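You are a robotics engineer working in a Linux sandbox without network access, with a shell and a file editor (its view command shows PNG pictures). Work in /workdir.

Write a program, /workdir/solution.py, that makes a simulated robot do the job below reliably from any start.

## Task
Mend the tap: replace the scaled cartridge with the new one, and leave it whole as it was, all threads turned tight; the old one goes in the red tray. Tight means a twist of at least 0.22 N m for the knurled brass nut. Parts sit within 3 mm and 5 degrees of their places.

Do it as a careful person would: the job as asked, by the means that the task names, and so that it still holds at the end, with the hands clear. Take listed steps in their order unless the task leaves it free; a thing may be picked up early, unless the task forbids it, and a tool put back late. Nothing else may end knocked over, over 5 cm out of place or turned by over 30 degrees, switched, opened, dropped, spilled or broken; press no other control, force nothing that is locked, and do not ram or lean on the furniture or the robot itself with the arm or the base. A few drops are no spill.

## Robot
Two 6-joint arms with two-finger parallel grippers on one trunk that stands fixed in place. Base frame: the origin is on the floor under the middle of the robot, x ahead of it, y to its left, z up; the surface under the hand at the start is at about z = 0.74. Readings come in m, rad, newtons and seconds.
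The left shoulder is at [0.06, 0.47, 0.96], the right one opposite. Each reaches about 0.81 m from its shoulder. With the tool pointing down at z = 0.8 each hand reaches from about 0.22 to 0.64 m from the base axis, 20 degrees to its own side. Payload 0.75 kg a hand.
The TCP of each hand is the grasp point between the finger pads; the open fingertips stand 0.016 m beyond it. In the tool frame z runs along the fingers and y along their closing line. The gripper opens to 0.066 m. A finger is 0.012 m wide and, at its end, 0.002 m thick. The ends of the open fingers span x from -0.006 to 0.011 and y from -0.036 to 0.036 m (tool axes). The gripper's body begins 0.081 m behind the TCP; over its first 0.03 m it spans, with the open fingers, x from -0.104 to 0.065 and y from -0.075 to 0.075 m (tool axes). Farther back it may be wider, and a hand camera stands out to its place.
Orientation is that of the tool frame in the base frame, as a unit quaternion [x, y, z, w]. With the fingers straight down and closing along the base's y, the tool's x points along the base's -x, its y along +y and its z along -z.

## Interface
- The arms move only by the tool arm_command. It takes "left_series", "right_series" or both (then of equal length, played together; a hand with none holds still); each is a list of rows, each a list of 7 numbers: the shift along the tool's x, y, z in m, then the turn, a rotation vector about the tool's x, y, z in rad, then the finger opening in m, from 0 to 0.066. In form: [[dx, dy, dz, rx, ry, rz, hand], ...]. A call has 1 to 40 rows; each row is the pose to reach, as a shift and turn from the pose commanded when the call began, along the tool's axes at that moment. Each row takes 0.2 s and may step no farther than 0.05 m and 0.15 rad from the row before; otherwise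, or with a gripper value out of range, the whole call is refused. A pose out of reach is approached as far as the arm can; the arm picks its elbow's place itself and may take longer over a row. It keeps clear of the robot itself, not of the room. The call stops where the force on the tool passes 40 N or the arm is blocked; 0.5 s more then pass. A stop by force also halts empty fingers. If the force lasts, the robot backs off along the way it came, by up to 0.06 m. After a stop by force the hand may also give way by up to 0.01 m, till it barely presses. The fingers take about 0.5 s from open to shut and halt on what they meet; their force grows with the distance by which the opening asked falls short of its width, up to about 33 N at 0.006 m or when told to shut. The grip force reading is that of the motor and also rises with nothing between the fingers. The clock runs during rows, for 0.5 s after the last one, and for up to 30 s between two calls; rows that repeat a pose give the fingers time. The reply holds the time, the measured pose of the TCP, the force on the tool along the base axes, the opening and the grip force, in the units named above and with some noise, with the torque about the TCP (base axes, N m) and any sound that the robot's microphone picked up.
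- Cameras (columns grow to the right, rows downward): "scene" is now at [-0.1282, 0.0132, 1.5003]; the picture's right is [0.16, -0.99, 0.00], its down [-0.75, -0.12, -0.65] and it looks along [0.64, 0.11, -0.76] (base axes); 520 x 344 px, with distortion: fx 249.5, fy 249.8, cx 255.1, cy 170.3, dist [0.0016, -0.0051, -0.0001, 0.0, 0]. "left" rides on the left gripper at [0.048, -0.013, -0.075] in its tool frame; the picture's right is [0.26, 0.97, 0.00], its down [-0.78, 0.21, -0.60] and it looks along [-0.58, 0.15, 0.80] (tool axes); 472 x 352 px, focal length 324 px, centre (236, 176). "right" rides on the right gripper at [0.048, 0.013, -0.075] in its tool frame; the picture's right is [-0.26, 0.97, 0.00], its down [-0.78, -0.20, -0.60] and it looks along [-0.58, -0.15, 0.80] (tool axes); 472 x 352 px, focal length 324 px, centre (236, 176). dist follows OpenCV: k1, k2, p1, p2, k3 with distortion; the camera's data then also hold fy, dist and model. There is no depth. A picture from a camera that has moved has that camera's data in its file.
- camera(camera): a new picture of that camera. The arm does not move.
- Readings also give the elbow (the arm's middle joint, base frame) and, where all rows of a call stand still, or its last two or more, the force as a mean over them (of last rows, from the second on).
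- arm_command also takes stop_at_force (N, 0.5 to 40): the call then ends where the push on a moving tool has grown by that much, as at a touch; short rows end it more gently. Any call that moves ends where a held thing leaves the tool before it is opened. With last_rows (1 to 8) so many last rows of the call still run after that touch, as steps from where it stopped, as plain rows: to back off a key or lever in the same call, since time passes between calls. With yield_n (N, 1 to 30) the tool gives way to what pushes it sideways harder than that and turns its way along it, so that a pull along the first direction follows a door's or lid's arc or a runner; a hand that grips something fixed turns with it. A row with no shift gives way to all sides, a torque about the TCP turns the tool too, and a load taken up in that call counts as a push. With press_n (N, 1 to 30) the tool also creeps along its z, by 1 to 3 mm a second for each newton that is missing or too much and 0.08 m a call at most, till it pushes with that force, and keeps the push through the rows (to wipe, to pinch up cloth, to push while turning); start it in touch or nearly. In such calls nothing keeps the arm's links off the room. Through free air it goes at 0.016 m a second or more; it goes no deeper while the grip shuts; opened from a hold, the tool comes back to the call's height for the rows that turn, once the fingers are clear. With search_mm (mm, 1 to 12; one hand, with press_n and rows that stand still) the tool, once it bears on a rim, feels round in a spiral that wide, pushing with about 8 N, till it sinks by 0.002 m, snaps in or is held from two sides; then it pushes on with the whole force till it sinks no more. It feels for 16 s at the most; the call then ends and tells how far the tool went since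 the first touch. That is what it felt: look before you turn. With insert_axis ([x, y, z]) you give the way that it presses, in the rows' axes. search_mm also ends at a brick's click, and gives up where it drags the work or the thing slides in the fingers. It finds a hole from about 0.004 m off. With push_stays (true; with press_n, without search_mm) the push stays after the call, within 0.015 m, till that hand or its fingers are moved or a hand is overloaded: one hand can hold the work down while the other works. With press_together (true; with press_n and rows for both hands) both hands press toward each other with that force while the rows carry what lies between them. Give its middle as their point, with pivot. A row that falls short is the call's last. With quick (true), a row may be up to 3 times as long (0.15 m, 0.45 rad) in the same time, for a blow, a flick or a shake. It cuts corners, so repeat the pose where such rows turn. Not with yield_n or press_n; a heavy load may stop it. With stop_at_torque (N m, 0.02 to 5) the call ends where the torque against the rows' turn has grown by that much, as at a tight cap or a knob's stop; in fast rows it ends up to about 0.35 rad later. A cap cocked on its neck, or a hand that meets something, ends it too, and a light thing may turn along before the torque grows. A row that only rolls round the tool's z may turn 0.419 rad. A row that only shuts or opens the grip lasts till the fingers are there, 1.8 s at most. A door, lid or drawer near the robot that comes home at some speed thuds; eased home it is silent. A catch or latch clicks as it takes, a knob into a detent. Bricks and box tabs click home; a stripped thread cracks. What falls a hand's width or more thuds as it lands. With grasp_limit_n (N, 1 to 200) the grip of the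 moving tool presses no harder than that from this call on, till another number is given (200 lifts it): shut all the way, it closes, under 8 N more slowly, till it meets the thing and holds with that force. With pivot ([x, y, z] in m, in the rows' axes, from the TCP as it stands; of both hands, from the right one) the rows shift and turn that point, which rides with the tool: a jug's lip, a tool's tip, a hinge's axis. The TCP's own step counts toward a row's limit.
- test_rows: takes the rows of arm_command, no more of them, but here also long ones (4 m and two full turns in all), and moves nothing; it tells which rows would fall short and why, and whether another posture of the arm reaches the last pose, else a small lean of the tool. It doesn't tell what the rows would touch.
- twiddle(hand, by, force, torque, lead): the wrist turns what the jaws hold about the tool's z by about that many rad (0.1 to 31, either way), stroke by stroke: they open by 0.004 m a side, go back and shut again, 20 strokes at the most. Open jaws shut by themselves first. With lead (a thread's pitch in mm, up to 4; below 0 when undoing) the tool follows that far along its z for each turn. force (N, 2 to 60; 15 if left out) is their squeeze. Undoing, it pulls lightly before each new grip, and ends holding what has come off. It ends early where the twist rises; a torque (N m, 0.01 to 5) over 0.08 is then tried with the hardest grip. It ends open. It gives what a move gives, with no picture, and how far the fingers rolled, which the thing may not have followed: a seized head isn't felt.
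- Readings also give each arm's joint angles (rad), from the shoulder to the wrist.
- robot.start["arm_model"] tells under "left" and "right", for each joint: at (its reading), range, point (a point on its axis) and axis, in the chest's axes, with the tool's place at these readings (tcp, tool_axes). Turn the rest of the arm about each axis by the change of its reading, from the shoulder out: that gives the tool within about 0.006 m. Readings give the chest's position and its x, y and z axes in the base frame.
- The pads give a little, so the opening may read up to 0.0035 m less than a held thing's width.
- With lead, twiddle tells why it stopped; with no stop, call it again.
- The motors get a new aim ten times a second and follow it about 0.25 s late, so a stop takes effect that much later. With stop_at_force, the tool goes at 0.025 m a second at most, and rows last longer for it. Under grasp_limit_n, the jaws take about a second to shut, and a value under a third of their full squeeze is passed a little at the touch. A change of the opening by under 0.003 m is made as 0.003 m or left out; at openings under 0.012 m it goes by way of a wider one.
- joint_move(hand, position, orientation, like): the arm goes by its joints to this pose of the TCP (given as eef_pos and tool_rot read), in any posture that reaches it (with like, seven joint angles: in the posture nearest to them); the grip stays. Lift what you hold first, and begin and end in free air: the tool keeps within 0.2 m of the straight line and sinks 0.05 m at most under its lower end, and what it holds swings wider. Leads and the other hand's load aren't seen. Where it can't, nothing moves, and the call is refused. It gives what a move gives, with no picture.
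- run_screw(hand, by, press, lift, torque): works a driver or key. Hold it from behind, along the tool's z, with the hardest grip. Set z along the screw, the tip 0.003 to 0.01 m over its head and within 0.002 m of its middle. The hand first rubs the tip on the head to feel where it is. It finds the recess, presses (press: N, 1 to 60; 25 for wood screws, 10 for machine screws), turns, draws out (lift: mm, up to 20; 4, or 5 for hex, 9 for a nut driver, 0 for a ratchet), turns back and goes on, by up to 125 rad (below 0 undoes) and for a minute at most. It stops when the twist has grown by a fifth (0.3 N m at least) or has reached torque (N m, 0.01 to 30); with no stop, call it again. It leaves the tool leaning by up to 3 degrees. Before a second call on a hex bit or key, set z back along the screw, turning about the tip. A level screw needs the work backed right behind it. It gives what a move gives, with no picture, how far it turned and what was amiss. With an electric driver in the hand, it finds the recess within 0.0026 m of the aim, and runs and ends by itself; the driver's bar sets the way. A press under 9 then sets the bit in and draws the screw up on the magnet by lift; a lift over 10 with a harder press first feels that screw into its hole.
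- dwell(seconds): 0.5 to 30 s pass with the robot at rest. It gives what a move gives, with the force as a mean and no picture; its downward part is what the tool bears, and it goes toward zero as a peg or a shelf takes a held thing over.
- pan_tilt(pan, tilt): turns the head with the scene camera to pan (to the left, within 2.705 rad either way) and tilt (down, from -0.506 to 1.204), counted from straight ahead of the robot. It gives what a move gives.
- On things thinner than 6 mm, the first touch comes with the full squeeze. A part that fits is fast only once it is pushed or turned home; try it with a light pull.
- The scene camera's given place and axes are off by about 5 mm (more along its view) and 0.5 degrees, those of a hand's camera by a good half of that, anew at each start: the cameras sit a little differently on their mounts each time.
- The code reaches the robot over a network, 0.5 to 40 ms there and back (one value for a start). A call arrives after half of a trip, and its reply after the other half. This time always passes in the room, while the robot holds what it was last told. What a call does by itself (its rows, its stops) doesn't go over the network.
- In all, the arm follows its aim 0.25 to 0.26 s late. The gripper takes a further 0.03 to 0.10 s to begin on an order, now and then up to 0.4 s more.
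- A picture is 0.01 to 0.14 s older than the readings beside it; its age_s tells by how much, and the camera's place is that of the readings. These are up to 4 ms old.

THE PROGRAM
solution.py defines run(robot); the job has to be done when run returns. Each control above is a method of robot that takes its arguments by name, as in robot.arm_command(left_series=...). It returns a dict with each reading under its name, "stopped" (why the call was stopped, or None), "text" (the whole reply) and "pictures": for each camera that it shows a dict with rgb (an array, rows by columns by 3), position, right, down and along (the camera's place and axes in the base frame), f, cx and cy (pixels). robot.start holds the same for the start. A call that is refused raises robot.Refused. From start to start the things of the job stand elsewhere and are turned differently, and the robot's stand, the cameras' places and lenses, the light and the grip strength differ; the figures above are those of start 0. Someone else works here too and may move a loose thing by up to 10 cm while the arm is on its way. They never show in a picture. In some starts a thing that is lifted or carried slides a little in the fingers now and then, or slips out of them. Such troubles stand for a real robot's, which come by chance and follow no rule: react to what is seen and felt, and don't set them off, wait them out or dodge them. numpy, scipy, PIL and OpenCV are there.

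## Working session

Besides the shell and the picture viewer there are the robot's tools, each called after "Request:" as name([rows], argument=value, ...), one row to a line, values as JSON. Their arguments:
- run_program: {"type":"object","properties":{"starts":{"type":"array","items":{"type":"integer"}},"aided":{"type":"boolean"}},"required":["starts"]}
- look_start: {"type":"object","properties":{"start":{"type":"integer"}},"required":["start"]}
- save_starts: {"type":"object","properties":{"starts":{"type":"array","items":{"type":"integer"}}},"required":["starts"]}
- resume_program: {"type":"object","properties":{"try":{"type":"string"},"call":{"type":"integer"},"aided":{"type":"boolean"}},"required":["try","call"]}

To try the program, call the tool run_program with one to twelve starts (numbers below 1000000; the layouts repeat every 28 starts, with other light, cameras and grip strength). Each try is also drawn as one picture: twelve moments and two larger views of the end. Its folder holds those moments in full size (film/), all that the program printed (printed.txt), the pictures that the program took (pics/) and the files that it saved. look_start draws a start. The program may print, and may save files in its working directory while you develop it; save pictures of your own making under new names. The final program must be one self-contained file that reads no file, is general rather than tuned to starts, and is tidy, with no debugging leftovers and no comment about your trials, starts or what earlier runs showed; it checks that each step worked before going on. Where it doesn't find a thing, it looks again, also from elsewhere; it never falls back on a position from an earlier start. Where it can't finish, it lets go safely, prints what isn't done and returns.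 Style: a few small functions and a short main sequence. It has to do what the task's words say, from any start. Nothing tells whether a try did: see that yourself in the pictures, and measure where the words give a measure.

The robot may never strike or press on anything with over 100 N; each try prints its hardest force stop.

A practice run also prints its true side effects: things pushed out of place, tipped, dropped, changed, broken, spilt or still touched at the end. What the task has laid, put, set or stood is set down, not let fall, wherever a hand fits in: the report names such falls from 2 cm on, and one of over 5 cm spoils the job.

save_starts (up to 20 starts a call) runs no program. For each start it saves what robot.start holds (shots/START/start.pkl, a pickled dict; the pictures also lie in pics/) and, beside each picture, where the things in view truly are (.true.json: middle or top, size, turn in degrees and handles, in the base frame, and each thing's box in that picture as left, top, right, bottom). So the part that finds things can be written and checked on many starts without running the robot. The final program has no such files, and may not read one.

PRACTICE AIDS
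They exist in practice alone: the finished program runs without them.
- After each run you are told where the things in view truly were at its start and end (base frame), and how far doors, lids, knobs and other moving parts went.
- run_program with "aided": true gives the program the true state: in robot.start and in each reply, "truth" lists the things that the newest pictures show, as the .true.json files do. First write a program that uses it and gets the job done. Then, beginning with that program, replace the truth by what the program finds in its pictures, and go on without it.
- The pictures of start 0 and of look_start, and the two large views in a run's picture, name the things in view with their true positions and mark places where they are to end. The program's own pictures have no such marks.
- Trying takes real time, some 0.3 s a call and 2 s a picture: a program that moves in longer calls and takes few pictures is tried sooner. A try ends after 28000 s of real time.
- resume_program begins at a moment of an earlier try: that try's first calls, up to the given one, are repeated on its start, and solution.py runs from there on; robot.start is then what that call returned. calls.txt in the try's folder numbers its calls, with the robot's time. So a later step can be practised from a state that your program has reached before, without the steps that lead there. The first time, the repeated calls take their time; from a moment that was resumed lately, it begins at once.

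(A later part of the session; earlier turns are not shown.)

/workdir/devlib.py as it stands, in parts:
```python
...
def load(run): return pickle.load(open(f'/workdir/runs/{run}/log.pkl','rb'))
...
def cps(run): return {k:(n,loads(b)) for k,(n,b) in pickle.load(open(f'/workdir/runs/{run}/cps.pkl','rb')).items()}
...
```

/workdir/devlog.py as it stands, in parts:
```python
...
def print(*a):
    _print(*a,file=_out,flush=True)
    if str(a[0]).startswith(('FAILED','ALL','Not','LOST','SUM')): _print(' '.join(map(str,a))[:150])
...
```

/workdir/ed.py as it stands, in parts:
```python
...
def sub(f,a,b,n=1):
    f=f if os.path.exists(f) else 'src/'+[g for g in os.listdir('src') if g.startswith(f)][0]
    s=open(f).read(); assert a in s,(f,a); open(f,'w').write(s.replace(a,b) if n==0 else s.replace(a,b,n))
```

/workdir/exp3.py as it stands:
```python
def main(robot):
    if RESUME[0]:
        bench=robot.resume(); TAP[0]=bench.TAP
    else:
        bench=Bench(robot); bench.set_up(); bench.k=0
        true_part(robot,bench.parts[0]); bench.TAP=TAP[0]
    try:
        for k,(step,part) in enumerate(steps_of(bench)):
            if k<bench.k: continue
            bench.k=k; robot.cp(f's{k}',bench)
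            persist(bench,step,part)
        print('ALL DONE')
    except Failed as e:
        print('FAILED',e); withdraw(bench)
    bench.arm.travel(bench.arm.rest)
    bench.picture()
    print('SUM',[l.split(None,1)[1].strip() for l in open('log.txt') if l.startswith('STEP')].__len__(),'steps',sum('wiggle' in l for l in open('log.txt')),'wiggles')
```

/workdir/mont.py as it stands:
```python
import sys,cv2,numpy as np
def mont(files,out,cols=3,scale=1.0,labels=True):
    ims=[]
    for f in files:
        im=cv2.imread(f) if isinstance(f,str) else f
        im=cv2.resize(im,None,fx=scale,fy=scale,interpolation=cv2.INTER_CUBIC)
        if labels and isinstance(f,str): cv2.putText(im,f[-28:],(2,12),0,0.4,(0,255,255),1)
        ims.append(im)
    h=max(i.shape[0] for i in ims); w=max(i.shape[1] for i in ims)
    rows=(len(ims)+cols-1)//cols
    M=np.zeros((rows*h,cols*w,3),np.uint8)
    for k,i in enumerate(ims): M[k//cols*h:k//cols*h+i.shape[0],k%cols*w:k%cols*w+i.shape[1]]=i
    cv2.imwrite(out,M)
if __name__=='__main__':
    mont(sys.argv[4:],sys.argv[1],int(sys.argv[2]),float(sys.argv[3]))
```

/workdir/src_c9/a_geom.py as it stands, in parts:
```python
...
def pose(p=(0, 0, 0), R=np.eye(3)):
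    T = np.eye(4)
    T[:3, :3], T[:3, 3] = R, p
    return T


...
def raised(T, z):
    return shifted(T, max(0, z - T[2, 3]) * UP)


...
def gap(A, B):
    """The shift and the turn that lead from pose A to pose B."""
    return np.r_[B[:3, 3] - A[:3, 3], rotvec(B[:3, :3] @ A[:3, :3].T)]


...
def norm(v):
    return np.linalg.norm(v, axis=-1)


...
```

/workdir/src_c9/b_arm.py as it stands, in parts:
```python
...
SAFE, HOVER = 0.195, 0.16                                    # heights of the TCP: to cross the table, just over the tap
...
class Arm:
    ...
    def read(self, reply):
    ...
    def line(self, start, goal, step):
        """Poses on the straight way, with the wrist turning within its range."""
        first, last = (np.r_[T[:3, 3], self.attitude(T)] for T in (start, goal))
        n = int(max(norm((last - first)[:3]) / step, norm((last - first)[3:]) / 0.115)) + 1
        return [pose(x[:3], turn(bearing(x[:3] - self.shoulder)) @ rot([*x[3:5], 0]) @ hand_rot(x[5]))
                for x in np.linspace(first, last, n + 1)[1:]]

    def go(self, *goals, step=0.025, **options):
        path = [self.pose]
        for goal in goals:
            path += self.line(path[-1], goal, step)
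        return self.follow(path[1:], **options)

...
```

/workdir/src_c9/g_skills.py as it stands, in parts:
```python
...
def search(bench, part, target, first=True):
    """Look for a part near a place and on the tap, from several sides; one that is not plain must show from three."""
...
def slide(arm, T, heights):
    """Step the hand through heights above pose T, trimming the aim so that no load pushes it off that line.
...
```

View /workdir/runs/052_start3065/film.png

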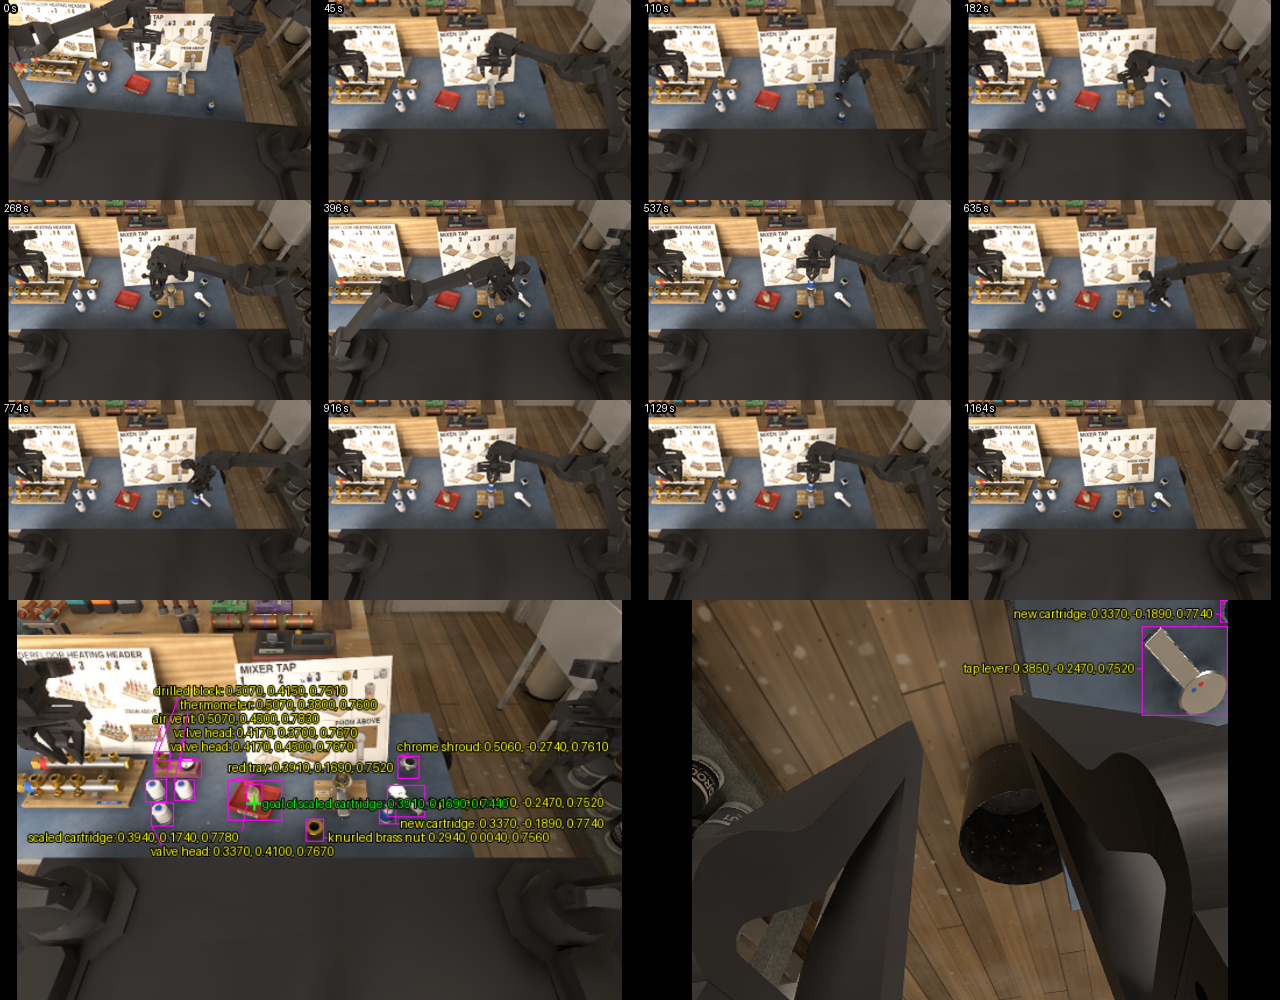

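```bash
cd /workdir && grep calib runs/052_start3065/log.txt | cut -c1-200; sed -n '/call 320/,/call 341/p' runs/052_start3065/log.txt | cut -c1-170; sed -n '/call 373/,/call 391/p' runs/052_start3065/log.txt | cut -c1-170; cat src/e_calib.py
```

```text
calib right 8 169.0 0.2455657512504848 [-0.01 -0.07 -0.04  4.76 -1.14 -0.51] [-0.0012  0.003   0.0002] [ 0.4052 -0.0569  0.7414]
calib left 4 81.5 0.08351915754404492 [-0.   -1.02  0.07  0.13  0.89 -0.22] [ 0.0043  0.0006 -0.0029] [ 0.4112 -0.0683  0.7525]
   SEEN hand [0.63, 0.62, 0.63] new cartridge 0.63 p[ -5.3  -0.9 118.8] yaw0.3 tilt[1.3 0.4] moved[0.3 0.4 0.1] TRUTHERR[-0.8  0.1 -1.2] 0 truetilt 1 call 320
  slide 21 trim[0.7 0.1] t514.4 p[  0.3   0.3 146.2] tilt[ 0.1 -0.5] yaw-0.9 F[11.5  9.7 16.2] M[-0.31  0.44 -0.02] w7.8 ff31.9 err[-1.4 -0.1 20.2] [ 0.2  0.3 -0.5]
wiggle t517.6 p[  0.5   0.  145.9] tilt[ 0.5 -0.2] yaw-0.3 F[15.4 13.8  5. ] M[-0.18  0.19  0.01] w7.8 ff32.3 err[-1.2 -0.4 19.9] [ 0.5 -0.1  0.2]
  slide 13 trim[ 0.6 -0.6] t518.5 p[  0.6   1.5 145.9] tilt[0.5 0.2] yaw-0.4 F[-1.7 -5.6 14.4] M[-0.3   0.36  0.03] w7.8 ff31.9 err[-1.1  1.1 19.9] [ 0.9 -0.1  0. ]
wiggle t521.7 p[ -2.2   2.7 146.2] tilt[-0.  -0.1] yaw-0.3 F[12.  13.7  5. ] M[-0.11  0.33 -0.02] w7.8 ff32.3 err[-3.9  2.3 20.1] [0.6 0.5 0.2]
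  slide 13 trim[ 2. -1.] t522.6 p[ -2.3   2.3 146.2] tilt[0.4 0.4] yaw-0.2 F[ 0.9  0.3 19.5] M[0.13 0.27 0.03] w7.8 ff32.1 err[-4.1  1.9 20.2] [1.1 0.  0.2]
  slide 10 trim[ 4.  -1.9] t523.6 p[ -2.2   2.4 146.3] tilt[0.3 0.2] yaw-0.3 F[-12.2 -13.   12.5] M[0.47 0.13 0.05] w7.8 ff31.8 err[-3.9  2.  20.3] [0.9 0.2 0.2]
  slide 7 trim[ 5.2 -3. ] t524.5 p[ -0.6   2.6 146. ] tilt[ 0.3 -0.3] yaw-0.2 F[-14.8 -16.1  14.9] M[0.43 0.32 0.1 ] w8.0 ff31.4 err[-2.3  2.1 19.9] [0.4 0.1 0.2]
  slide 4 trim[ 4.9 -4.1] t525.5 p[  2.3   2.5 145.7] tilt[ 0.6 -0.3] yaw-0.3 F[-15.1 -16.1  17.3] M[0.3  0.44 0.07] w8.0 ff31.3 err[ 0.6  2.1 19.7] [ 0.4 -0.2  0.1]
  slide 1 trim[ 3.5 -5. ] t526.4 p[  4.4   2.2 145. ] tilt[ 1.  -0.3] yaw-0.4 F[-0.6 -0.3 22.2] M[0.01 0.55 0.04] w8.0 ff32.0 err[ 2.7  1.8 19. ] [ 0.4 -0.6  0.1]
  slide 9 lift t527.6 p[  1.1   0.3 147.5] tilt[-0.1 -0.6] yaw-0.8 F[ 5.2  4.5 -3.4] M[-0.07 -0.02  0.01] w8.0 ff32.0 err[-3.3 -1.9  2.4] [-0.3  1.1 -0.4]
  slide 15 lift t530.7 p[  0.8   3.2 154.2] tilt[-0.2 -0.6] yaw-0.1 F[ 9.8 10.7 -2.5] M[-0.1   0.04  0.04] w8.0 ff32.0 err[-3.6  1.   9.2] [-0.3  1.2  0.3]
  slide 22 lift t531.7 p[ -0.2   2.  159.7] tilt[-0.4 -0.8] yaw-0.4 F[ 3.4  3.5 -4.1] M[-0.13  0.11  0.01] w8.0 ff32.2 err[-4.6 -0.2 14.7] [-0.5  1.4 -0.1]
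  slide 28 lift t532.6 p[ -0.4   2.1 164.2] tilt[-0.3 -0.7] yaw-0.5 F[-1.5 -2.2 -7.8] M[ 0.26 -0.18  0.03] w8.0 ff32.5 err[-4.8 -0.2 19.2] [-0.4  1.3 -0.1]
  slide 32 lift t533.6 p[ -0.    2.1 169.6] tilt[-0.3 -0.8] yaw-0.5 F[-1.4 -1.9 -8.2] M[ 0.21 -0.23  0.02] w7.8 ff32.4 err[-4.5 -0.2 24.6] [-0.5  1.3 -0.1]
  slide 38 lift t534.5 p[ -0.2   1.9 174.2] tilt[-0.3 -0.7] yaw-0.5 F[-1.6 -0.9 -7.1] M[ 0.2  -0.21  0.03] w7.8 ff31.6 err[-4.6 -0.4 29.2] [-0.4  1.3 -0.1]
   SEEN hand [0.34, 0.66, 0.64] new cartridge 0.66 p[ -85.  -125.5  129.3] yaw46.5 tilt[10.9  7.2] moved[-9.5 -7.7  2.6] TRUTHERR[-7.  -3.6  0.3] 0 truetilt 13 call 341
   SEEN hand [0.62, 0.61, 0.62] new cartridge 0.62 p[ -7.7  -1.7 122.3] yaw-0.1 tilt[1.3 0.2] moved[-0.9 -1.   0.1] TRUTHERR[-1.2  0.3 -1.7] -0 truetilt 1 call 373
  slide 25 trim[ 2.4 -0.7] t584.1 p[ -4.7   1.4 144.3] tilt[-1.1  1. ] yaw0.7 F[ 5.6  7.  11.1] M[-0.26  0.4  -0.03] w7.8 ff32.2 err[-4.8  1.5 20.4] [0.  1.  0.2]
  slide 17 trim[ 3.  -1.5] t585.0 p[ -1.    1.5 143.9] tilt[-0.5  1.6] yaw0.5 F[ 7.   7.9 17.6] M[-0.06  0.56  0.06] w7.8 ff31.7 err[-1.1  1.6 20. ] [0.7 0.4 0. ]
wiggle t588.2 p[ -1.8   1.8 143.8] tilt[-0.6  1.6] yaw0.5 F[3.3 3.6 3.4] M[-0.    0.25  0.03] w7.8 ff32.1 err[-1.8  1.8 19.9] [0.7 0.5 0. ]
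  slide 13 trim[ 0.6 -1.4] t589.1 p[ -1.1   2.8 144.1] tilt[-0.4  1.9] yaw0.4 F[ -8.4 -11.6  14.3] M[ 0.39 -0.11  0.03] w7.8 ff31.8 err[-1.2  2.8 20.2] [ 1.   0.2 -0.1]
wiggle t592.3 p[ -0.3   0.3 143.1] tilt[-0.7  1.3] yaw0.4 F[4.2 1.3 2.3] M[ 0.25 -0.09  0.07] w7.8 ff31.7 err[-0.4  0.3 19.2] [ 0.4  0.5 -0.1]
  slide 13 trim[ 0.  -0.2] t593.2 p[ -0.    0.3 143.3] tilt[-0.4  1.4] yaw0.6 F[ 6.7  3.6 21.4] M[-0.33  0.83  0.02] w7.8 ff32.0 err[-0.1  0.4 19.4] [0.5 0.3 0.1]
  slide 9 lift t594.2 p[ -5.1  -0.6 146.2] tilt[-1.7  0.8] yaw0.6 F[ 5.5  5.3 -4.5] M[-0.1   0.01  0.02] w7.8 ff32.5 err[-5.1 -0.9  2.8] [-0.6  1.2  0. ]
  slide 16 lift t597.3 p[ -4.3   2.5 151. ] tilt[-1.6  1.1] yaw0.7 F[10.2  9.9 -1.9] M[-0.08  0.04  0.06] w7.8 ff31.6 err[-4.3  2.2  7.7] [-0.3  1.2  0.1]
  slide 21 lift t598.3 p[ -5.3   0.5 156.2] tilt[-1.7  0.9] yaw0.7 F[-1.  -0.7 -6.2] M[ 0.19 -0.17  0.03] w7.8 ff32.0 err[-5.3  0.1 12.9] [-0.5  1.3  0.1]
  slide 26 lift t599.2 p[ -5.2   0.3 162.6] tilt[-1.5  1.2] yaw0.6 F[ 3.1  3.2 -5.9] M[ 0.05 -0.01  0.06] w7.8 ff31.8 err[-5.2 -0.  19.3] [-0.2  1.   0. ]
  slide 32 lift t600.2 p[ -5.6  -0.2 167.2] tilt[-1.5  1.2] yaw0.6 F[-0.4 -1.6 -7.4] M[ 0.26 -0.14 -0.02] w7.8 ff31.9 err[-5.6 -0.6 23.9] [-0.3  1.1  0. ]
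  slide 37 lift t601.1 p[ -4.7  -0.3 174.5] tilt[-1.6  1.1] yaw0.7 F[-2.8 -3.  -6.9] M[ 0.17 -0.23  0.  ] w7.8 ff31.8 err[-4.7 -0.6 31.2] [-0.3  1.2  0.1]
   SEEN hand [0.58, 0.58, 0.58] new cartridge 0.58 p[ -78.1 -119.5  127.3] yaw44.5 tilt[2.8 2. ] moved[-2.1 -1.   0.5] TRUTHERR[-2.1 -0.5 -1.7] -0 truetilt 4 call 391
# ---------------------------------------------------------------- finding the tap, calibrating on it

TABLE = 0.74
# Corners (tool x, z) of the fingertips' outlines: the one on the camera's side, and the other.
FINGERS = np.array([[[0.0168, -0.0051], [0.0095, 0.0149], [-0.0011, 0.0154], [-0.0027, -0.0046]],
                    [[0.0159, -0.0060], [0.0096, 0.0140], [-0.0005, 0.0140], [-0.0047, -0.0060]]])


def find_board(view):
    """Rough pose of the tap in the base frame: a wooden rectangle of its size with mat all round."""
    cell = 0.004
    grid = level_grid((0.42, 0), 0.5, cell, TABLE + 0.005)
    rgb = view.colours(view.project(grid))
    wood, mat = is_wood(rgb).astype(np.float32), is_mat(rgb).astype(np.float32)
    best = (0, None)
    for yaw in np.radians(np.arange(-80, 81, 2.5)):
        x, y, _ = np.moveaxis(np.abs(level_grid((0, 0), 0.13, cell, 0) @ turn(yaw)), -1, 0)
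        outside = np.maximum(x - BOARD[0], y - BOARD[1])
        wings, around = (outside < 0) & (y > 0.025), (outside > 0.009) & (outside < 0.025) & (y > 0.025)
        score = (cv2.filter2D(wood, -1, (wings / wings.sum()).astype(np.float32))
                 * cv2.filter2D(mat - wood, -1, (around / around.sum()).astype(np.float32)))
        if score.max() > best[0]:
            best = (score.max(), pose([*grid.reshape(-1, 3)[score.argmax(), :2], TABLE], turn(yaw)))
    return best[1] if best[0] > 0.5 else None


def board_outline(camera):
    """Points on the board's silhouette, with their outward and along directions."""
    rows = []
    for outward in np.array([[1, 0, 0], [0, 1, 0], [-1, 0, 0], [0, -1, 0.0]]):
        along = np.cross(UP, outward)
        middle = outward * BOARD
        if (camera[:3, 3] - middle) @ outward < 0:
            middle[2] = BOARD[2]
        rows += [(middle + t * along * BOARD, outward, along) for t in np.linspace(-0.9, 0.9, 24)]
    return np.moveaxis(np.array(rows), 1, 0)


def board_edges(view, span):
    """Model points, and the pixels and normals where wood truly meets mat near them."""
    points, outward, along = board_outline(view.pose)
    pixels, normal = normals(view, points, outward, along)
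    steps, rgb = profiles(view, pixels, normal, span + 3)
    warmth = rgb[..., 0] - rgb[..., 2]
    border = is_wood(rgb[:, :-12]) & is_mat(rgb[:, 12:], 1.7)
    strength = (warmth[:, 4:-8] - warmth[:, 8:-4]) * border
    seen = strength.max(1) > 15
    found = pixels + normal * peak_offsets(steps[6:-6], strength)[:, None]
    return points[seen], found[seen], normal[seen]


def finger_edges(arm, views, span):
    """Points on the outline of the open fingertips (tool frame), and where the pictures show them."""
    rows = []
    for y in (-OPEN / 2, OPEN / 2):
        corners = np.insert(FINGERS[int(y * arm.mount[1, 3] < 0)], 1, y, axis=1)
        for p, q, outward in zip(corners, corners[1:], ([1, 0, 0], [0, 0, 1], [-1, 0, 0])):
            rows += [(p + t * (q - p), outward, (q - p) / norm(q - p)) for t in np.linspace(0.15, 0.85, 6)]
    points, outward, along = np.moveaxis(np.array(rows, float), 1, 0)
    view = copy.copy(views[0])
    view.rgb, view.pose = np.mean([v.rgb for v in views], 0), arm.mount
    pixels, normal = normals(view, points, outward, along)
    steps, rgb = profiles(view, pixels, normal, span + 1)
    bright = np.log(rgb.mean(-1) + 10)
    strength = bright[:, 4:] - bright[:, :-4]
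    seen = strength.max(1) > 0.25
    return points[seen], (pixels + normal * peak_offsets(steps[2:-2], strength)[:, None])[seen], normal[seen]


def lever_marks(view, lever):
    T, score = fit_part(view, lever, lever.seat, STANDING / 2)
    points, pixels, normal = (marks[:None if score > 0.4 else 0] for marks in part_marks(view, lever, T, 2))
    return apply(lever.seat, points), pixels, 0.7 * normal


def fit_model(arm, views, spans, lever=None):
    """Fit joint offsets, camera mount and tap pose so that all views agree with the tap's known shape."""
    base = arm.base

    def take(x):
        arm.offsets = x[:6]
        arm.mount = arm.given_mount @ pose(x[6:9], rot(x[9:12]))
        arm.base = pose(x[12:15], turn(x[15])) @ base
        for view in views:
            view.pose = arm.true_pose(view.q) @ arm.mount

    def misfit(x):
        take(x)
        errors = [((view.project(points) - pixels) * normal).sum(1)
                  for view, (points, pixels, normal) in zip(views, marks)]
        return np.concatenate([((views[0].project(tips[0], arm.mount) - tips[1]) * tips[2]).sum(1)] + errors)

    def cost(x, span):
        """Edges that lie far off count for little, and all count for less while they are sought far afield."""
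        errors = misfit(x) / max(0.5, span / 8)
        return np.r_[x / spread, np.sign(errors) * np.sqrt(np.log1p(errors ** 2) * min(1, 3 / span))]

    spread = np.repeat([0.02, 0.01, 0.04, 0.003, 0.005, 0.02, 0.1], [1, 2, 3, 3, 3, 3, 1])
    mount = inv(arm.given_mount) @ arm.mount
    x = np.r_[arm.offsets, mount[:3, 3], rotvec(mount[:3, :3]), np.zeros(4)]
    take(x)
    on_lever = [lever_marks(view, lever) for view in views if lever]
    for span in spans:
        tips = finger_edges(arm, views, min(span, 20))
        marks = [board_edges(view, span) for view in views]
        if lever:
            marks = [[np.r_[a, b] for a, b in zip(*both)] for both in zip(marks, on_lever)]
        x = least_squares(cost, x, x_scale=spread, max_nfev=20, args=[span]).x
        errors = np.abs(misfit(x)[len(tips[0]):])
    return (errors < 1).sum() / len(views), np.median(errors) if len(errors) else np.inf


def view_pose(arm, target, yaw, distance, tip=0.0):
    """A hand pose that has the target between its fingers in the picture, leant back till it is in reach."""
    R, camera = hand_rot(yaw, tip), arm.mount[:3, 3]
    return arm.leant(pose(target + R @ camera * (distance / norm(camera) - 1), R), target)


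def calibrate(arm, lever):
    """Look at the tap from several sides and fit the arm's model to the pictures."""
    def look_from(height, side, distance, tip):
        T = view_pose(arm, height * UP, bearing(-arm.shoulder) + side + (0, 0.6, -0.6, 1.0)[attempt], distance, tip)
        if arm.reaches(T) and T[2, 3] > 0.165:
            arm.go(T, rest=2) if views else arm.travel(T)
            if not views:
                arm.gain = arm.gain * white_balance(arm.look(), level_grid((-0.02, 0), 0.16, 0.008, 0))
            views.append(arm.look())

    given = arm.offsets, arm.mount, arm.base
    arm.set_grip(OPEN)
    for attempt in range(4):
        views, (arm.offsets, arm.mount, arm.base) = [], given
        for far in ((0, 0.33, -0.15), (-1.3, 0.3, -0.2), (-0.3, 0.25, -0.35), (1.3, 0.29, -0.25)):
            look_from(0.04, *far)
            if views:
                fit_model(arm, views, (48, 24, 12, 6)[min(len(views), 3) - 1:])
        for side in (2.2, 0.7, -0.7, -2.2) if on_tap(lever.pose) else ():
            look_from(0.13, side, 0.145, 0)
        if len(views) > 2:
            fit_model(arm, views, (8, 4, 2))
            edges, error = fit_model(arm, views, (3, 2), lever if on_tap(lever.pose) else None)
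            arm.robot.note('calib', arm.side, views, edges, error, arm.offsets, inv(arm.given_mount) @ arm.mount, arm.base)  # DEV
            print('calib', arm.side, len(views), edges, error, np.degrees(arm.offsets).round(2), (inv(arm.given_mount) @ arm.mount)[:3, 3].round(4), inv(arm.base)[:3, 3].round(4))  # DEV
            arm.calibrated = edges > 25 and error < 0.45 + 0.1 * attempt
            if arm.calibrated:
                return
    raise Failed(f'the {arm.side} hand camera cannot be matched to the tap')
```

```bash
cd /workdir && cat > t72.py <<'E'
from devlib import *
run=sys.argv[1]; a,b=int(sys.argv[2]),int(sys.argv[3])
L=[l for l in load(run) if l[0]!='note']
bench=list(cps(run).values())[-1][1]; arm=bench.main
for k in range(a,b):
    n,kw,r=L[k]
    if 'left_eef_pos' in r: arm.read(r)
    t=[t for t in r.get('truth',[]) if t['name']=='new cartridge' and 'centre' in t]
    print(k,n,r.get('t'),(arm.pose[:3,3]*1000).round(1),arm.force.round(0),list(r.get('pictures',{})),[(x['centre'],x['yaw'],x['tilt']) for x in t])
print(bench.TAP)
E
OMP_NUM_THREADS=1 python3 t72.py 052_start3065 318 340
```

```text
318 arm_command 503.5 [-144.6 -147.4  156.4] [-1. -0. -8.] [] [([0.27, -0.218, 0.865], 106.0, 1)]
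319 arm_command 511.2 [ -2.1  -0.  184.7] [-13. -17.  -5.] [] [([0.406, -0.071, 0.894], -90.0, 1)]
320 camera None [ -2.1  -0.  184.7] [-13. -17.  -5.] ['right'] [([0.406, -0.071, 0.894], -90.0, 1)]
321 arm_command 513.5 [ -1.3   0.  155.5] [4. 4. 4.] [] [([0.407, -0.07, 0.865], -90.0, 1)]
322 arm_command 514.4 [  0.3   0.3 146.2] [11. 10. 16.] [] [([0.408, -0.07, 0.855], -90.0, 3)]
323 arm_command 517.6 [  0.5   0.  145.9] [15. 14.  5.] [] [([0.408, -0.07, 0.855], -90.0, 4)]
324 arm_command 518.5 [  0.6   1.5 145.9] [-2. -6. 14.] [] [([0.408, -0.069, 0.856], -90.0, 4)]
325 arm_command 521.7 [ -2.2   2.7 146.2] [12. 14.  5.] [] [([0.404, -0.067, 0.856], -90.0, 6)]
326 arm_command 522.6 [ -2.3   2.3 146.2] [ 1.  0. 20.] [] [([0.404, -0.067, 0.856], -90.0, 5)]
327 arm_command 523.6 [ -2.2   2.4 146.3] [-12. -13.  12.] [] [([0.404, -0.067, 0.856], -90.0, 6)]
328 arm_command 524.5 [ -0.6   2.6 146. ] [-15. -16.  15.] [] [([0.405, -0.067, 0.856], -89.0, 7)]
329 arm_command 525.5 [  2.3   2.5 145.7] [-15. -16.  17.] [] [([0.407, -0.067, 0.856], -89.0, 10)]
330 arm_command 526.4 [  4.4   2.2 145. ] [-1. -0. 22.] [] [([0.409, -0.068, 0.856], -89.0, 11)]
331 arm_command 527.6 [  1.1   0.3 147.5] [ 5.  4. -3.] [] [([0.405, -0.069, 0.859], -90.0, 12)]
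332 arm_command 530.7 [  0.8   3.2 154.2] [10. 11. -2.] [] [([0.405, -0.067, 0.865], -89.0, 12)]
333 arm_command 531.7 [ -0.2   2.  159.7] [ 3.  4. -4.] [] [([0.404, -0.068, 0.871], -90.0, 13)]
334 arm_command 532.6 [ -0.4   2.1 164.2] [-1. -2. -8.] [] [([0.404, -0.068, 0.875], -90.0, 13)]
335 arm_command 533.6 [ -0.    2.1 169.6] [-1. -2. -8.] [] [([0.404, -0.068, 0.881], -90.0, 13)]
336 arm_command 534.5 [ -0.2   1.9 174.2] [-2. -1. -7.] [] [([0.404, -0.068, 0.885], -90.0, 13)]
337 arm_command 535.5 [  1.1   3.1 169.3] [13. 15.  0.] [] [([0.405, -0.067, 0.88], -89.0, 12)]
338 dwell 536.5 [  1.1   3.1 169.3] [13. 17.  1.] [] [([0.405, -0.067, 0.88], -89.0, 12)]
339 camera None [  1.1   3.1 169.3] [13. 17.  1.] ['scene'] [([0.405, -0.067, 0.88], -89.0, 12)]
[[ 1.     0.     0.     0.412]
 [ 0.     1.     0.    -0.07 ]
 [ 0.     0.     1.     0.74 ]
 [ 0.     0.     0.     1.   ]]
```

```bash
cd /workdir && cat > t73.py <<'E'
import glob,re,sys,collections,numpy as np
R=collections.defaultdict(list)
for f in sorted(glob.glob('runs/0*_start*/log.txt')):
    n=int(f[5:8])
    if not int(sys.argv[1])<=n<=int(sys.argv[2]) or '3065' in f and n==52: continue
    T=open(f).read().split('STEP ')[1:]
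    for s in T:
        head=s.split('\n')[0]
        if not head.startswith(('put_on','snap_on')): continue
        part=head.split(None,1)[1]
        L=s.split('\n'); idx=[i for i,l in enumerate(L) if 'SEEN hand' in l]
        if not idx: continue
        m=re.search(r'p\[\s*(\S+)\s+(\S+)',L[idx[0]])
        if np.hypot(float(m[1]),float(m[2]))>30: continue
        rows=[]
        for l in L[idx[0]+1:]:
            if 'slide' in l and 'trim' in l:
                e=[float(x) for x in re.search(r'err\[([^\]]*)\]',l)[1].split()]; rows.append((float(l.split()[1]),*e))
            else: break
        if not rows: continue
        lim={'new cartridge':22,'lever':15,'nut':24,'shroud':36}[part]
        pre=[r for r in rows if r[3]>lim] or rows[:1]
        R[part].append((np.hypot(*pre[-1][1:3]),len([r for r in rows if r[3]>lim]),rows[0][3]-rows[0][0],s.count('wiggle'),' lift ' in ''.join(L[idx[0]:]),f[5:18]))
for p,v in R.items():
    a=np.array([x[:5] for x in v],float)
    print(p,len(v),'err pct',np.percentile(a[:,0],[50,80,95]).round(1),'steps',np.percentile(a[:,1],[5,50]),'zbias',np.percentile(a[:,2],[5,50,95]).round(1),'wiggled',(a[:,3]>0).sum(),'given up',a[:,4].sum())
    print('   wiggled:',[(round(x[0],1),x[1],x[3],int(x[4]),x[5][-4:]) for x in v if x[3]])
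E
python3 t73.py 40 52
```

```text
new cartridge 76 err pct [1.  1.5 2.1] steps [0. 1.] zbias [-1.6  0.3  4.4] wiggled 14 given up 1.0
   wiggled: [(np.float64(0.4), 2, 1, 0, '3000'), (np.float64(1.4), 2, 1, 0, '3001'), (np.float64(0.7), 1, 1, 0, '3002'), (np.float64(1.1), 1, 1, 0, '3012'), (np.float64(0.6), 1, 1, 0, '3014'), (np.float64(1.5), 2, 1, 0, '3015'), (np.float64(1.2), 1, 1, 0, '3019'), (np.float64(2.7), 1, 2, 0, '3030'), (np.float64(1.2), 2, 1, 0, '3031'), (np.float64(0.7), 1, 2, 0, '3039'), (np.float64(0.9), 1, 1, 0, '3052'), (np.float64(1.6), 1, 1, 0, '3059'), (np.float64(1.6), 1, 2, 1, '3062'), (np.float64(0.4), 2, 1, 0, '3066')]
nut 72 err pct [0.8 1.3 1.9] steps [3. 4.] zbias [-3.1  0.1  4.4] wiggled 3 given up 0.0
   wiggled: [(np.float64(0.2), 4, 1, 0, '3014'), (np.float64(0.7), 4, 1, 0, '3031'), (np.float64(1.3), 3, 2, 0, '3034')]
shroud 70 err pct [0.8 1.2 1.8] steps [2. 3.] zbias [-2.   0.7  2.4] wiggled 1 given up 0.0
   wiggled: [(np.float64(1.2), 3, 2, 0, '3039')]
lever 72 err pct [1.  1.7 2.2] steps [1. 1.] zbias [-2.4  0.2  3.5] wiggled 1 given up 0.0
   wiggled: [(np.float64(0.4), 1, 1, 0, '3043')]
```

```bash
cd /workdir && cat > p24.py <<'E'
from ed import sub
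sub('g_','''    before, snapped = arm.pose[2, 3] - T[2, 3], arm.snapped
    heights = np.r_[np.arange(before - 0.008, 0.016, -0.008), np.arange(min(before - 0.003, 0.013), -0.055, -0.003)]
    for asked, reached in slide(arm, T, heights):
''','''    def heights(height):
        """The steps are short near the end, and for as long as the hand is off its line."""
        while height > -0.055:
            height -= 0.007 if height > 0.02 and norm(gap(arm.pose, T)[:2]) < 0.0008 else 0.003
            yield height

    before, snapped = arm.pose[2, 3] - T[2, 3], arm.snapped
    for asked, reached in slide(arm, T, heights(before)):
''')
sub('g_','''    arm.go(raised(T, HOVER + 0.012), raised(T, HOVER + 0.003), step=0.008)
''','''    arm.go(raised(T, HOVER + 0.022), raised(T, HOVER + 0.014), step=0.008)
''')
E
python3 p24.py && grep -n "def lower" -A18 src/g_skills.py && python3 mk.py exp3.py 052_start3065 s4
```

```text
146:def lower(arm, T, force):
147-    """Lower the hand to pose T till something snaps in or it bears with this force; how far above T it stays."""
148-    def heights(height):
149-        """The steps are short near the end, and for as long as the hand is off its line."""
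150-        while height > -0.055:
151-            height -= 0.007 if height > 0.02 and norm(gap(arm.pose, T)[:2]) < 0.0008 else 0.003
152-            yield height
153-
154-    before, snapped = arm.pose[2, 3] - T[2, 3], arm.snapped
155-    for asked, reached in slide(arm, T, heights(before)):
156-        bears = reached - asked > 0.0014 * force + 0.006 or arm.force[2] > force + 6 * (before - reached > 0.001)
157-        if bears or arm.snapped > snapped or arm.reply['stopped'] or reached < -0.025:
158-            break
159-        before = reached
160-    return reached
161-
162-
163-def leave(arm, part):
164-    """Open the fingers, draw back and look. False if the part is not where it was let go."""
resume 052_start3065 call 295 596243
```

Request:
resume_program(try="052_start3065", call=295, aided=true)

```text
start 3065: the program ran to its end; ended at 945 s after 346 calls; force stops 0; side effects: none; picture: runs/053_start3065/film.png
truly, at the start (base frame, m): new cartridge middle [0.277, -0.219, 0.774], turned 107.0 degrees; chrome shroud middle [0.412, -0.07, 0.831], turned -90.0 degrees; tap lever middle [0.378, -0.07, 0.866], turned -90.0 degrees; red tray top [0.391, 0.169, 0.744], turned -108.0 degrees; red tray middle [0.391, 0.169, 0.752], turned -108.0 degrees; leaflet middle [0.612, -0.001, 0.873], turned -85.0 degrees; valve head middle [0.417, 0.37, 0.767], turned -90.0 degrees; valve head middle [0.337, 0.41, 0.767], turned -90.0 degrees; thermometer middle [0.507, 0.38, 0.76], turned -90.0 degrees; valve head middle [0.417, 0.45, 0.767], turned -90.0 degrees; drilled block middle [0.507, 0.415, 0.751], turned -90.0 degrees; air vent middle [0.507, 0.45, 0.783], turned -90.0 degrees
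truly, at the end (base frame, m): chrome shroud middle [0.412, -0.07, 0.831], turned -91.0 degrees; tap lever middle [0.378, -0.07, 0.866], turned -90.0 degrees; scaled cartridge middle [0.394, 0.174, 0.778], turned -132.0 degrees; red tray top [0.391, 0.169, 0.744], turned -108.0 degrees; valve head middle [0.337, 0.41, 0.767], turned -90.0 degrees; valve head middle [0.417, 0.45, 0.767], turned -90.0 degrees; valve head middle [0.417, 0.37, 0.767], turned -90.0 degrees; air vent middle [0.507, 0.45, 0.783], turned -90.0 degrees; thermometer middle [0.507, 0.38, 0.76], turned -90.0 degrees; drilled block middle [0.507, 0.415, 0.751], turned -90.0 degrees; red tray middle [0.391, 0.169, 0.752], turned -108.0 degrees
LOST t551.2 p[-128.4   77.2   16. ] tilt[-1.3  0. ] yaw-22.6 F[ 6.3 13.8  1.7] M[-0.15 -0.03  0.03] w42.6 ff32.2
ALL DONE
SUM 7 steps 0 wiggles
```

```bash
cd /workdir && f=$(ls -d runs/05*_start3065 | tail -1); echo $f; grep STEP $f/log.txt; sed -n '/SEEN hand/,/STEP/p' $f/log.txt | head -40 | cut -c1-165
```

```text
runs/053_start3065
STEP put_on new cartridge
STEP put_on nut
STEP put_on nut
STEP tighten nut
STEP snap_on shroud
STEP snap_on lever
STEP check_tray old cartridge
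   SEEN hand [0.65, 0.64, 0.64] new cartridge 0.65 p[ -5.3  -0.2 121.7] yaw3.1 tilt[1.4 0.8] moved[ 0.4  0.2 -0.2] TRUTHERR[-0.8 -0.3 -1.3] 0 truetilt 2 call 316
  slide 38 trim[ 1.7 -1.3] t510.9 p[ -0.5   3.2 163.2] tilt[-0.2 -0.3] yaw0.8 F[10.  12.8  1.3] M[-0.18  0.18 -0.06] w7.8 ff31.6 err[-3.4  2.6 37.1] [0.2 0.8 0.4]
  slide 35 trim[ 2.6 -1.9] t511.9 p[  1.1   1.8 159.6] tilt[ 0.  -0.3] yaw0.5 F[11.8 14.8  1.4] M[-0.17  0.21 -0.04] w7.8 ff32.3 err[-1.9  1.2 33.5] [0.3 0.5 0.1]
  slide 32 trim[ 3.3 -1.8] t512.8 p[  1.7   0.2 154.6] tilt[ 0.1 -0.4] yaw0.2 F[13.7 15.7 -0.3] M[-0.17  0.24 -0.02] w7.8 ff32.4 err[-1.3 -0.3 28.4] [ 0.2  0.4 -0.2]
  slide 29 trim[ 2.8 -2.1] t513.8 p[  4.    1.1 152.1] tilt[ 0.8 -0.2] yaw0.3 F[3.2 3.2 4.3] M[-0.16  0.22 -0.05] w7.8 ff32.4 err[ 1.1  0.5 26. ] [ 0.3 -0.2 -0.2]
  slide 26 trim[ 3.2 -2.4] t514.7 p[  2.1   1.3 147.8] tilt[ 0.5 -0.8] yaw0.4 F[0.7 0.2 1.2] M[ 0.2  -0.11  0.03] w7.8 ff31.6 err[-0.8  0.7 21.7] [-0.2  0.1 -0.1]
  slide 23 trim[ 3.7 -2.2] t515.7 p[  1.9   0.2 144.7] tilt[ 0.5 -0.7] yaw0.7 F[11.6 12.7  0. ] M[-0.14  0.02 -0.06] w7.8 ff32.3 err[-1.  -0.4 18.6] [-0.1  0.   0.2]
  slide 20 trim[ 3.9 -2.3] t516.6 p[  2.6   0.8 143.1] tilt[ 0.7 -0.5] yaw0.5 F[-5.4 -6.   4.9] M[-0.22  0.23  0.  ] w7.8 ff32.2 err[-0.4  0.2 16.9] [ 0.1 -0.1  0.1]
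  slide 17 trim[ 3.9 -2.5] t517.6 p[  2.9   1.  141.9] tilt[ 0.7 -0.5] yaw0.5 F[-6.1 -6.2  6.8] M[-0.28  0.3  -0.01] w7.8 ff31.9 err[-0.1  0.4 15.8] [ 0.1 -0.1  0. ]
  slide 14 trim[ 4.1 -2.6] t518.5 p[  2.5   0.6 136.8] tilt[ 0.9 -0.4] yaw0.5 F[6.3 7.3 8.8] M[-0.13  0.21 -0.06] w7.8 ff32.2 err[-0.5  0.1 10.7] [ 0.2 -0.3  0. ]
  slide 11 trim[ 4.4 -2.6] t519.5 p[  2.4   0.6 136.7] tilt[ 0.9 -0.4] yaw0.5 F[-4.5 -4.3  5.1] M[ 0.17 -0.1   0.02] w7.8 ff31.9 err[-0.5  0.1 10.6] [ 0.2 -0.3  0. ]
  slide 8 trim[ 4.6 -2.7] t520.4 p[  2.6   0.7 134.4] tilt[ 0.6 -0.7] yaw0.5 F[ -9.9 -11.3   3.5] M[ 0.33 -0.3   0.02] w7.8 ff32.1 err[-0.3  0.2  8.3] [-0.1 -0.1  0.
  slide 5 trim[ 4.5 -3.1] t521.4 p[  3.    1.3 130.9] tilt[ 0.5 -0.8] yaw0.5 F[-10.7 -11.7   5.3] M[-0.01  0.09 -0.05] w7.8 ff31.8 err[0.1 0.8 4.8] [-0.2  0.1  0.1]
  slide 2 trim[ 4.6 -3.4] t522.3 p[  2.9   1.1 127.5] tilt[ 0.6 -0.7] yaw0.6 F[ 4.   3.4 10.1] M[-0.27  0.26 -0.04] w7.8 ff31.7 err[-0.1  0.6  1.4] [-0.1 -0.1  0.1]
  slide -1 trim[ 4.5 -3.4] t523.3 p[  3.    0.5 125.1] tilt[ 0.3 -0.5] yaw0.3 F[0.7 1.4 8.6] M[-0.27  0.21  0.03] w7.8 ff31.8 err[ 0.1 -0.  -1. ] [ 0.1  0.3 -0.1]
  slide -4 trim[ 4.4 -3.4] t524.2 p[  3.1   0.6 124.6] tilt[ 0.5 -0.3] yaw0.3 F[ 3.1  4.4 16.1] M[ 0.16  0.26 -0.01] w7.8 ff31.4 err[ 0.2  0.1 -1.5] [ 0.3  0.1 -0.2]
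  slide -5 trim[-0.1 -0. ] t525.2 p[  3.1   0.6 124.6] tilt[ 0.6 -0.2] yaw0.3 F[ 8.2  4.4 18.1] M[-0.18  0.4  -0.05] w7.8 ff32.0 err[ 0.1  0.  -1.6] [ 0.4 -0.1 -0.2]
  slide -8 trim[-0.1 -0. ] t526.1 p[  3.1   0.6 124.5] tilt[ 0.7 -0.2] yaw0.4 F[-3.1 -7.8 13.8] M[-0.05  0.19 -0.1 ] w7.8 ff32.1 err[ 0.1  0.  -1.6] [ 0.4 -0.1 -0.1]
  slide -11 trim[-0.2 -0.1] t527.1 p[  3.1   0.7 124.5] tilt[ 0.7 -0.2] yaw0.4 F[-3.4 -8.  14.2] M[-0.28  0.31  0.03] w7.8 ff31.6 err[ 0.1  0.1 -1.6] [ 0.4 -0.1 -0.1
  slide -14 trim[-0.3 -0.2] t528.0 p[  3.2   0.8 124.5] tilt[ 0.7 -0.2] yaw0.4 F[-2.1 -6.3 17.7] M[-0.3   0.48 -0.02] w7.8 ff32.4 err[ 0.2  0.2 -1.6] [ 0.4 -0.1 -0.1
  slide -17 trim[-0.5 -0.4] t529.0 p[  3.4   0.9 124.5] tilt[ 0.8 -0.2] yaw0.4 F[-4.  -8.1 22.3] M[-0.19  0.57 -0.04] w7.8 ff31.7 err[ 0.5  0.4 -1.6] [ 0.4 -0.2 -0.1
   SEEN see new cartridge 0.78 p[-0.3  0.  60.5] yaw-0.8 tilt[-0.1  0.4] moved[-0.3  0.   0.5] TRUTHERR[-0.8  0.   0.5] -1 truetilt 0 call 341
CP s5 342
STEP put_on nut
   SEEN hand [0.84, 0.84, 0.84] nut 0.84 p[ -6.8  -1.3 166.7] yaw0.1 tilt[1.4 0.8] moved[-0.  -0.1  0.1] TRUTHERR[-1.8  0.7  0.2] -106 truetilt 2 call 384
  slide 68 trim[ 2.2 -0.5] t601.1 p[ -6.7   1.4 161.2] tilt[-1.4 -1. ] yaw-0.1 F[14.  15.3  0.3] M[-0.26  0.21  0.  ] w45.6 ff31.8 err[-4.4  1.  64. ] [ 0.   0.8 -0.
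  slide 65 trim[ 3.4 -1.7] t602.0 p[ -4.7   2.9 159.2] tilt[-0.8 -0.4] yaw0.2 F[2.9 3.3 3.6] M[-0.17  0.23 -0.07] w45.6 ff31.9 err[-2.4  2.5 62. ] [0.6 0.2 0.2]
  slide 62 trim[ 4.8 -1.4] t603.0 p[ -5.1  -0.2 152.8] tilt[-1.4 -1.4] yaw0.1 F[-6.6 -7.9 -0.5] M[ 0.25 -0.14  0.03] w45.6 ff32.1 err[-2.9 -0.6 55.6] [-0.4  0.8  0.1
  slide 59 trim[ 4.6 -1.7] t603.9 p[ -1.9   1.  151.6] tilt[-0.4 -0.9] yaw-0.1 F[14.3 17.4 -1.6] M[-0.13  0.23 -0.07] w45.6 ff32.3 err[ 0.4  0.6 54.5] [ 0.1 -0.2 -0.
  slide 52 trim[ 4.8 -0.3] t604.9 p[ -2.5  -2.4 142.9] tilt[-0.8 -1.3] yaw0.2 F[2.4 2.8 3.4] M[-0.15  0.19 -0.03] w45.6 ff32.0 err[-0.3 -2.8 45.7] [-0.3  0.2  0.2]
  slide 49 trim[4.3 0.6] t605.8 p[ -1.4  -1.5 138.2] tilt[-0.7 -1.2] yaw-0.3 F[-5.3 -5.5  0.6] M[-0.16  0.25  0.02] w45.6 ff32.1 err[ 0.9 -1.9 41. ] [-0.2  0.1 -0.2]
  slide 46 trim[ 4.8 -0.3] t606.8 p[ -3.2   2.2 137.8] tilt[-0.4 -0.9] yaw-0.2 F[11.2 13.  -4.4] M[-0.11  0.22  0.02] w45.6 ff31.6 err[-1.   1.8 40.7] [ 0.1 -0.2 -0.
  slide 43 trim[ 4.3 -1.3] t607.7 p[ -1.4   2.5 137.9] tilt[-0.1 -0.5] yaw0.2 F[10.4 11.9 -0.8] M[-0.21  0.18 -0.03] w45.6 ff32.5 err[ 0.9  2.1 40.7] [ 0.4 -0.4  0.2
  slide 40 trim[ 4.6 -1.4] t608.7 p[ -2.8   0.7 131.5] tilt[-0.7 -1.1] yaw-0.0 F[-3.7 -3.3  1. ] M[ 0.11 -0.11  0.07] w45.6 ff31.4 err[-0.6  0.3 34.4] [-0.2  0.1  0.
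  slide 33 trim[ 5.2 -1.2] t609.6 p[ -3.6  -0.  124.5] tilt[-0.8 -1.3] yaw-0.2 F[2.4 4.  4.7] M[-0.23  0.21  0.  ] w45.6 ff31.8 err[-1.3 -0.4 27.4] [-0.3  0.3 -0.1]
  slide 30 trim[ 4.  -0.9] t610.6 p[  0.1  -0.1 123.6] tilt[-0.5 -0.6] yaw0.2 F[-1.3 -1.8 -4.6] M[-0.03  0.01  0.01] w45.6 ff32.0 err[ 2.4 -0.6 26.5] [ 0.3 -0.1  0.3
  slide 27 trim[ 3.  -1.9] t611.5 p[ -0.1   2.4 123.8] tilt[-0.1 -0.2] yaw0.1 F[11.  11.3 -0.9] M[-0.18  0.18  0.01] w45.6 ff32.1 err[ 2.2  2.  26.6] [ 0.8 -0.4  0.2
  slide 24 trim[ 3.6 -1.4] t612.5 p[ -3.6  -0.7 112.7] tilt[-1.  -1.5] yaw-0.3 F[2.4 2.3 2.1] M[ 0.14 -0.05 -0.03] w45.6 ff32.1 err[-1.4 -1.1 15.5] [-0.5  0.5 -0.3]
  slide 21 trim[ 4.3 -0.8] t613.4 p[ -3.7  -0.8 109.7] tilt[-0.9 -1.3] yaw-0.4 F[13.1 14.7 -2.5] M[-0.24  0.18 -0.02] w45.6 ff31.8 err[-1.4 -1.2 12.6] [-0.3  0.3 -0.
  slide 18 trim[ 4.  -0.7] t614.4 p[ -1.6   0.2 109.4] tilt[-0.4 -0.9] yaw0.1 F[ 5.4  7.  -3.9] M[-0.22  0.14 -0.01] w45.6 ff31.9 err[ 0.7 -0.2 12.3] [ 0.  -0.2  0.1
```

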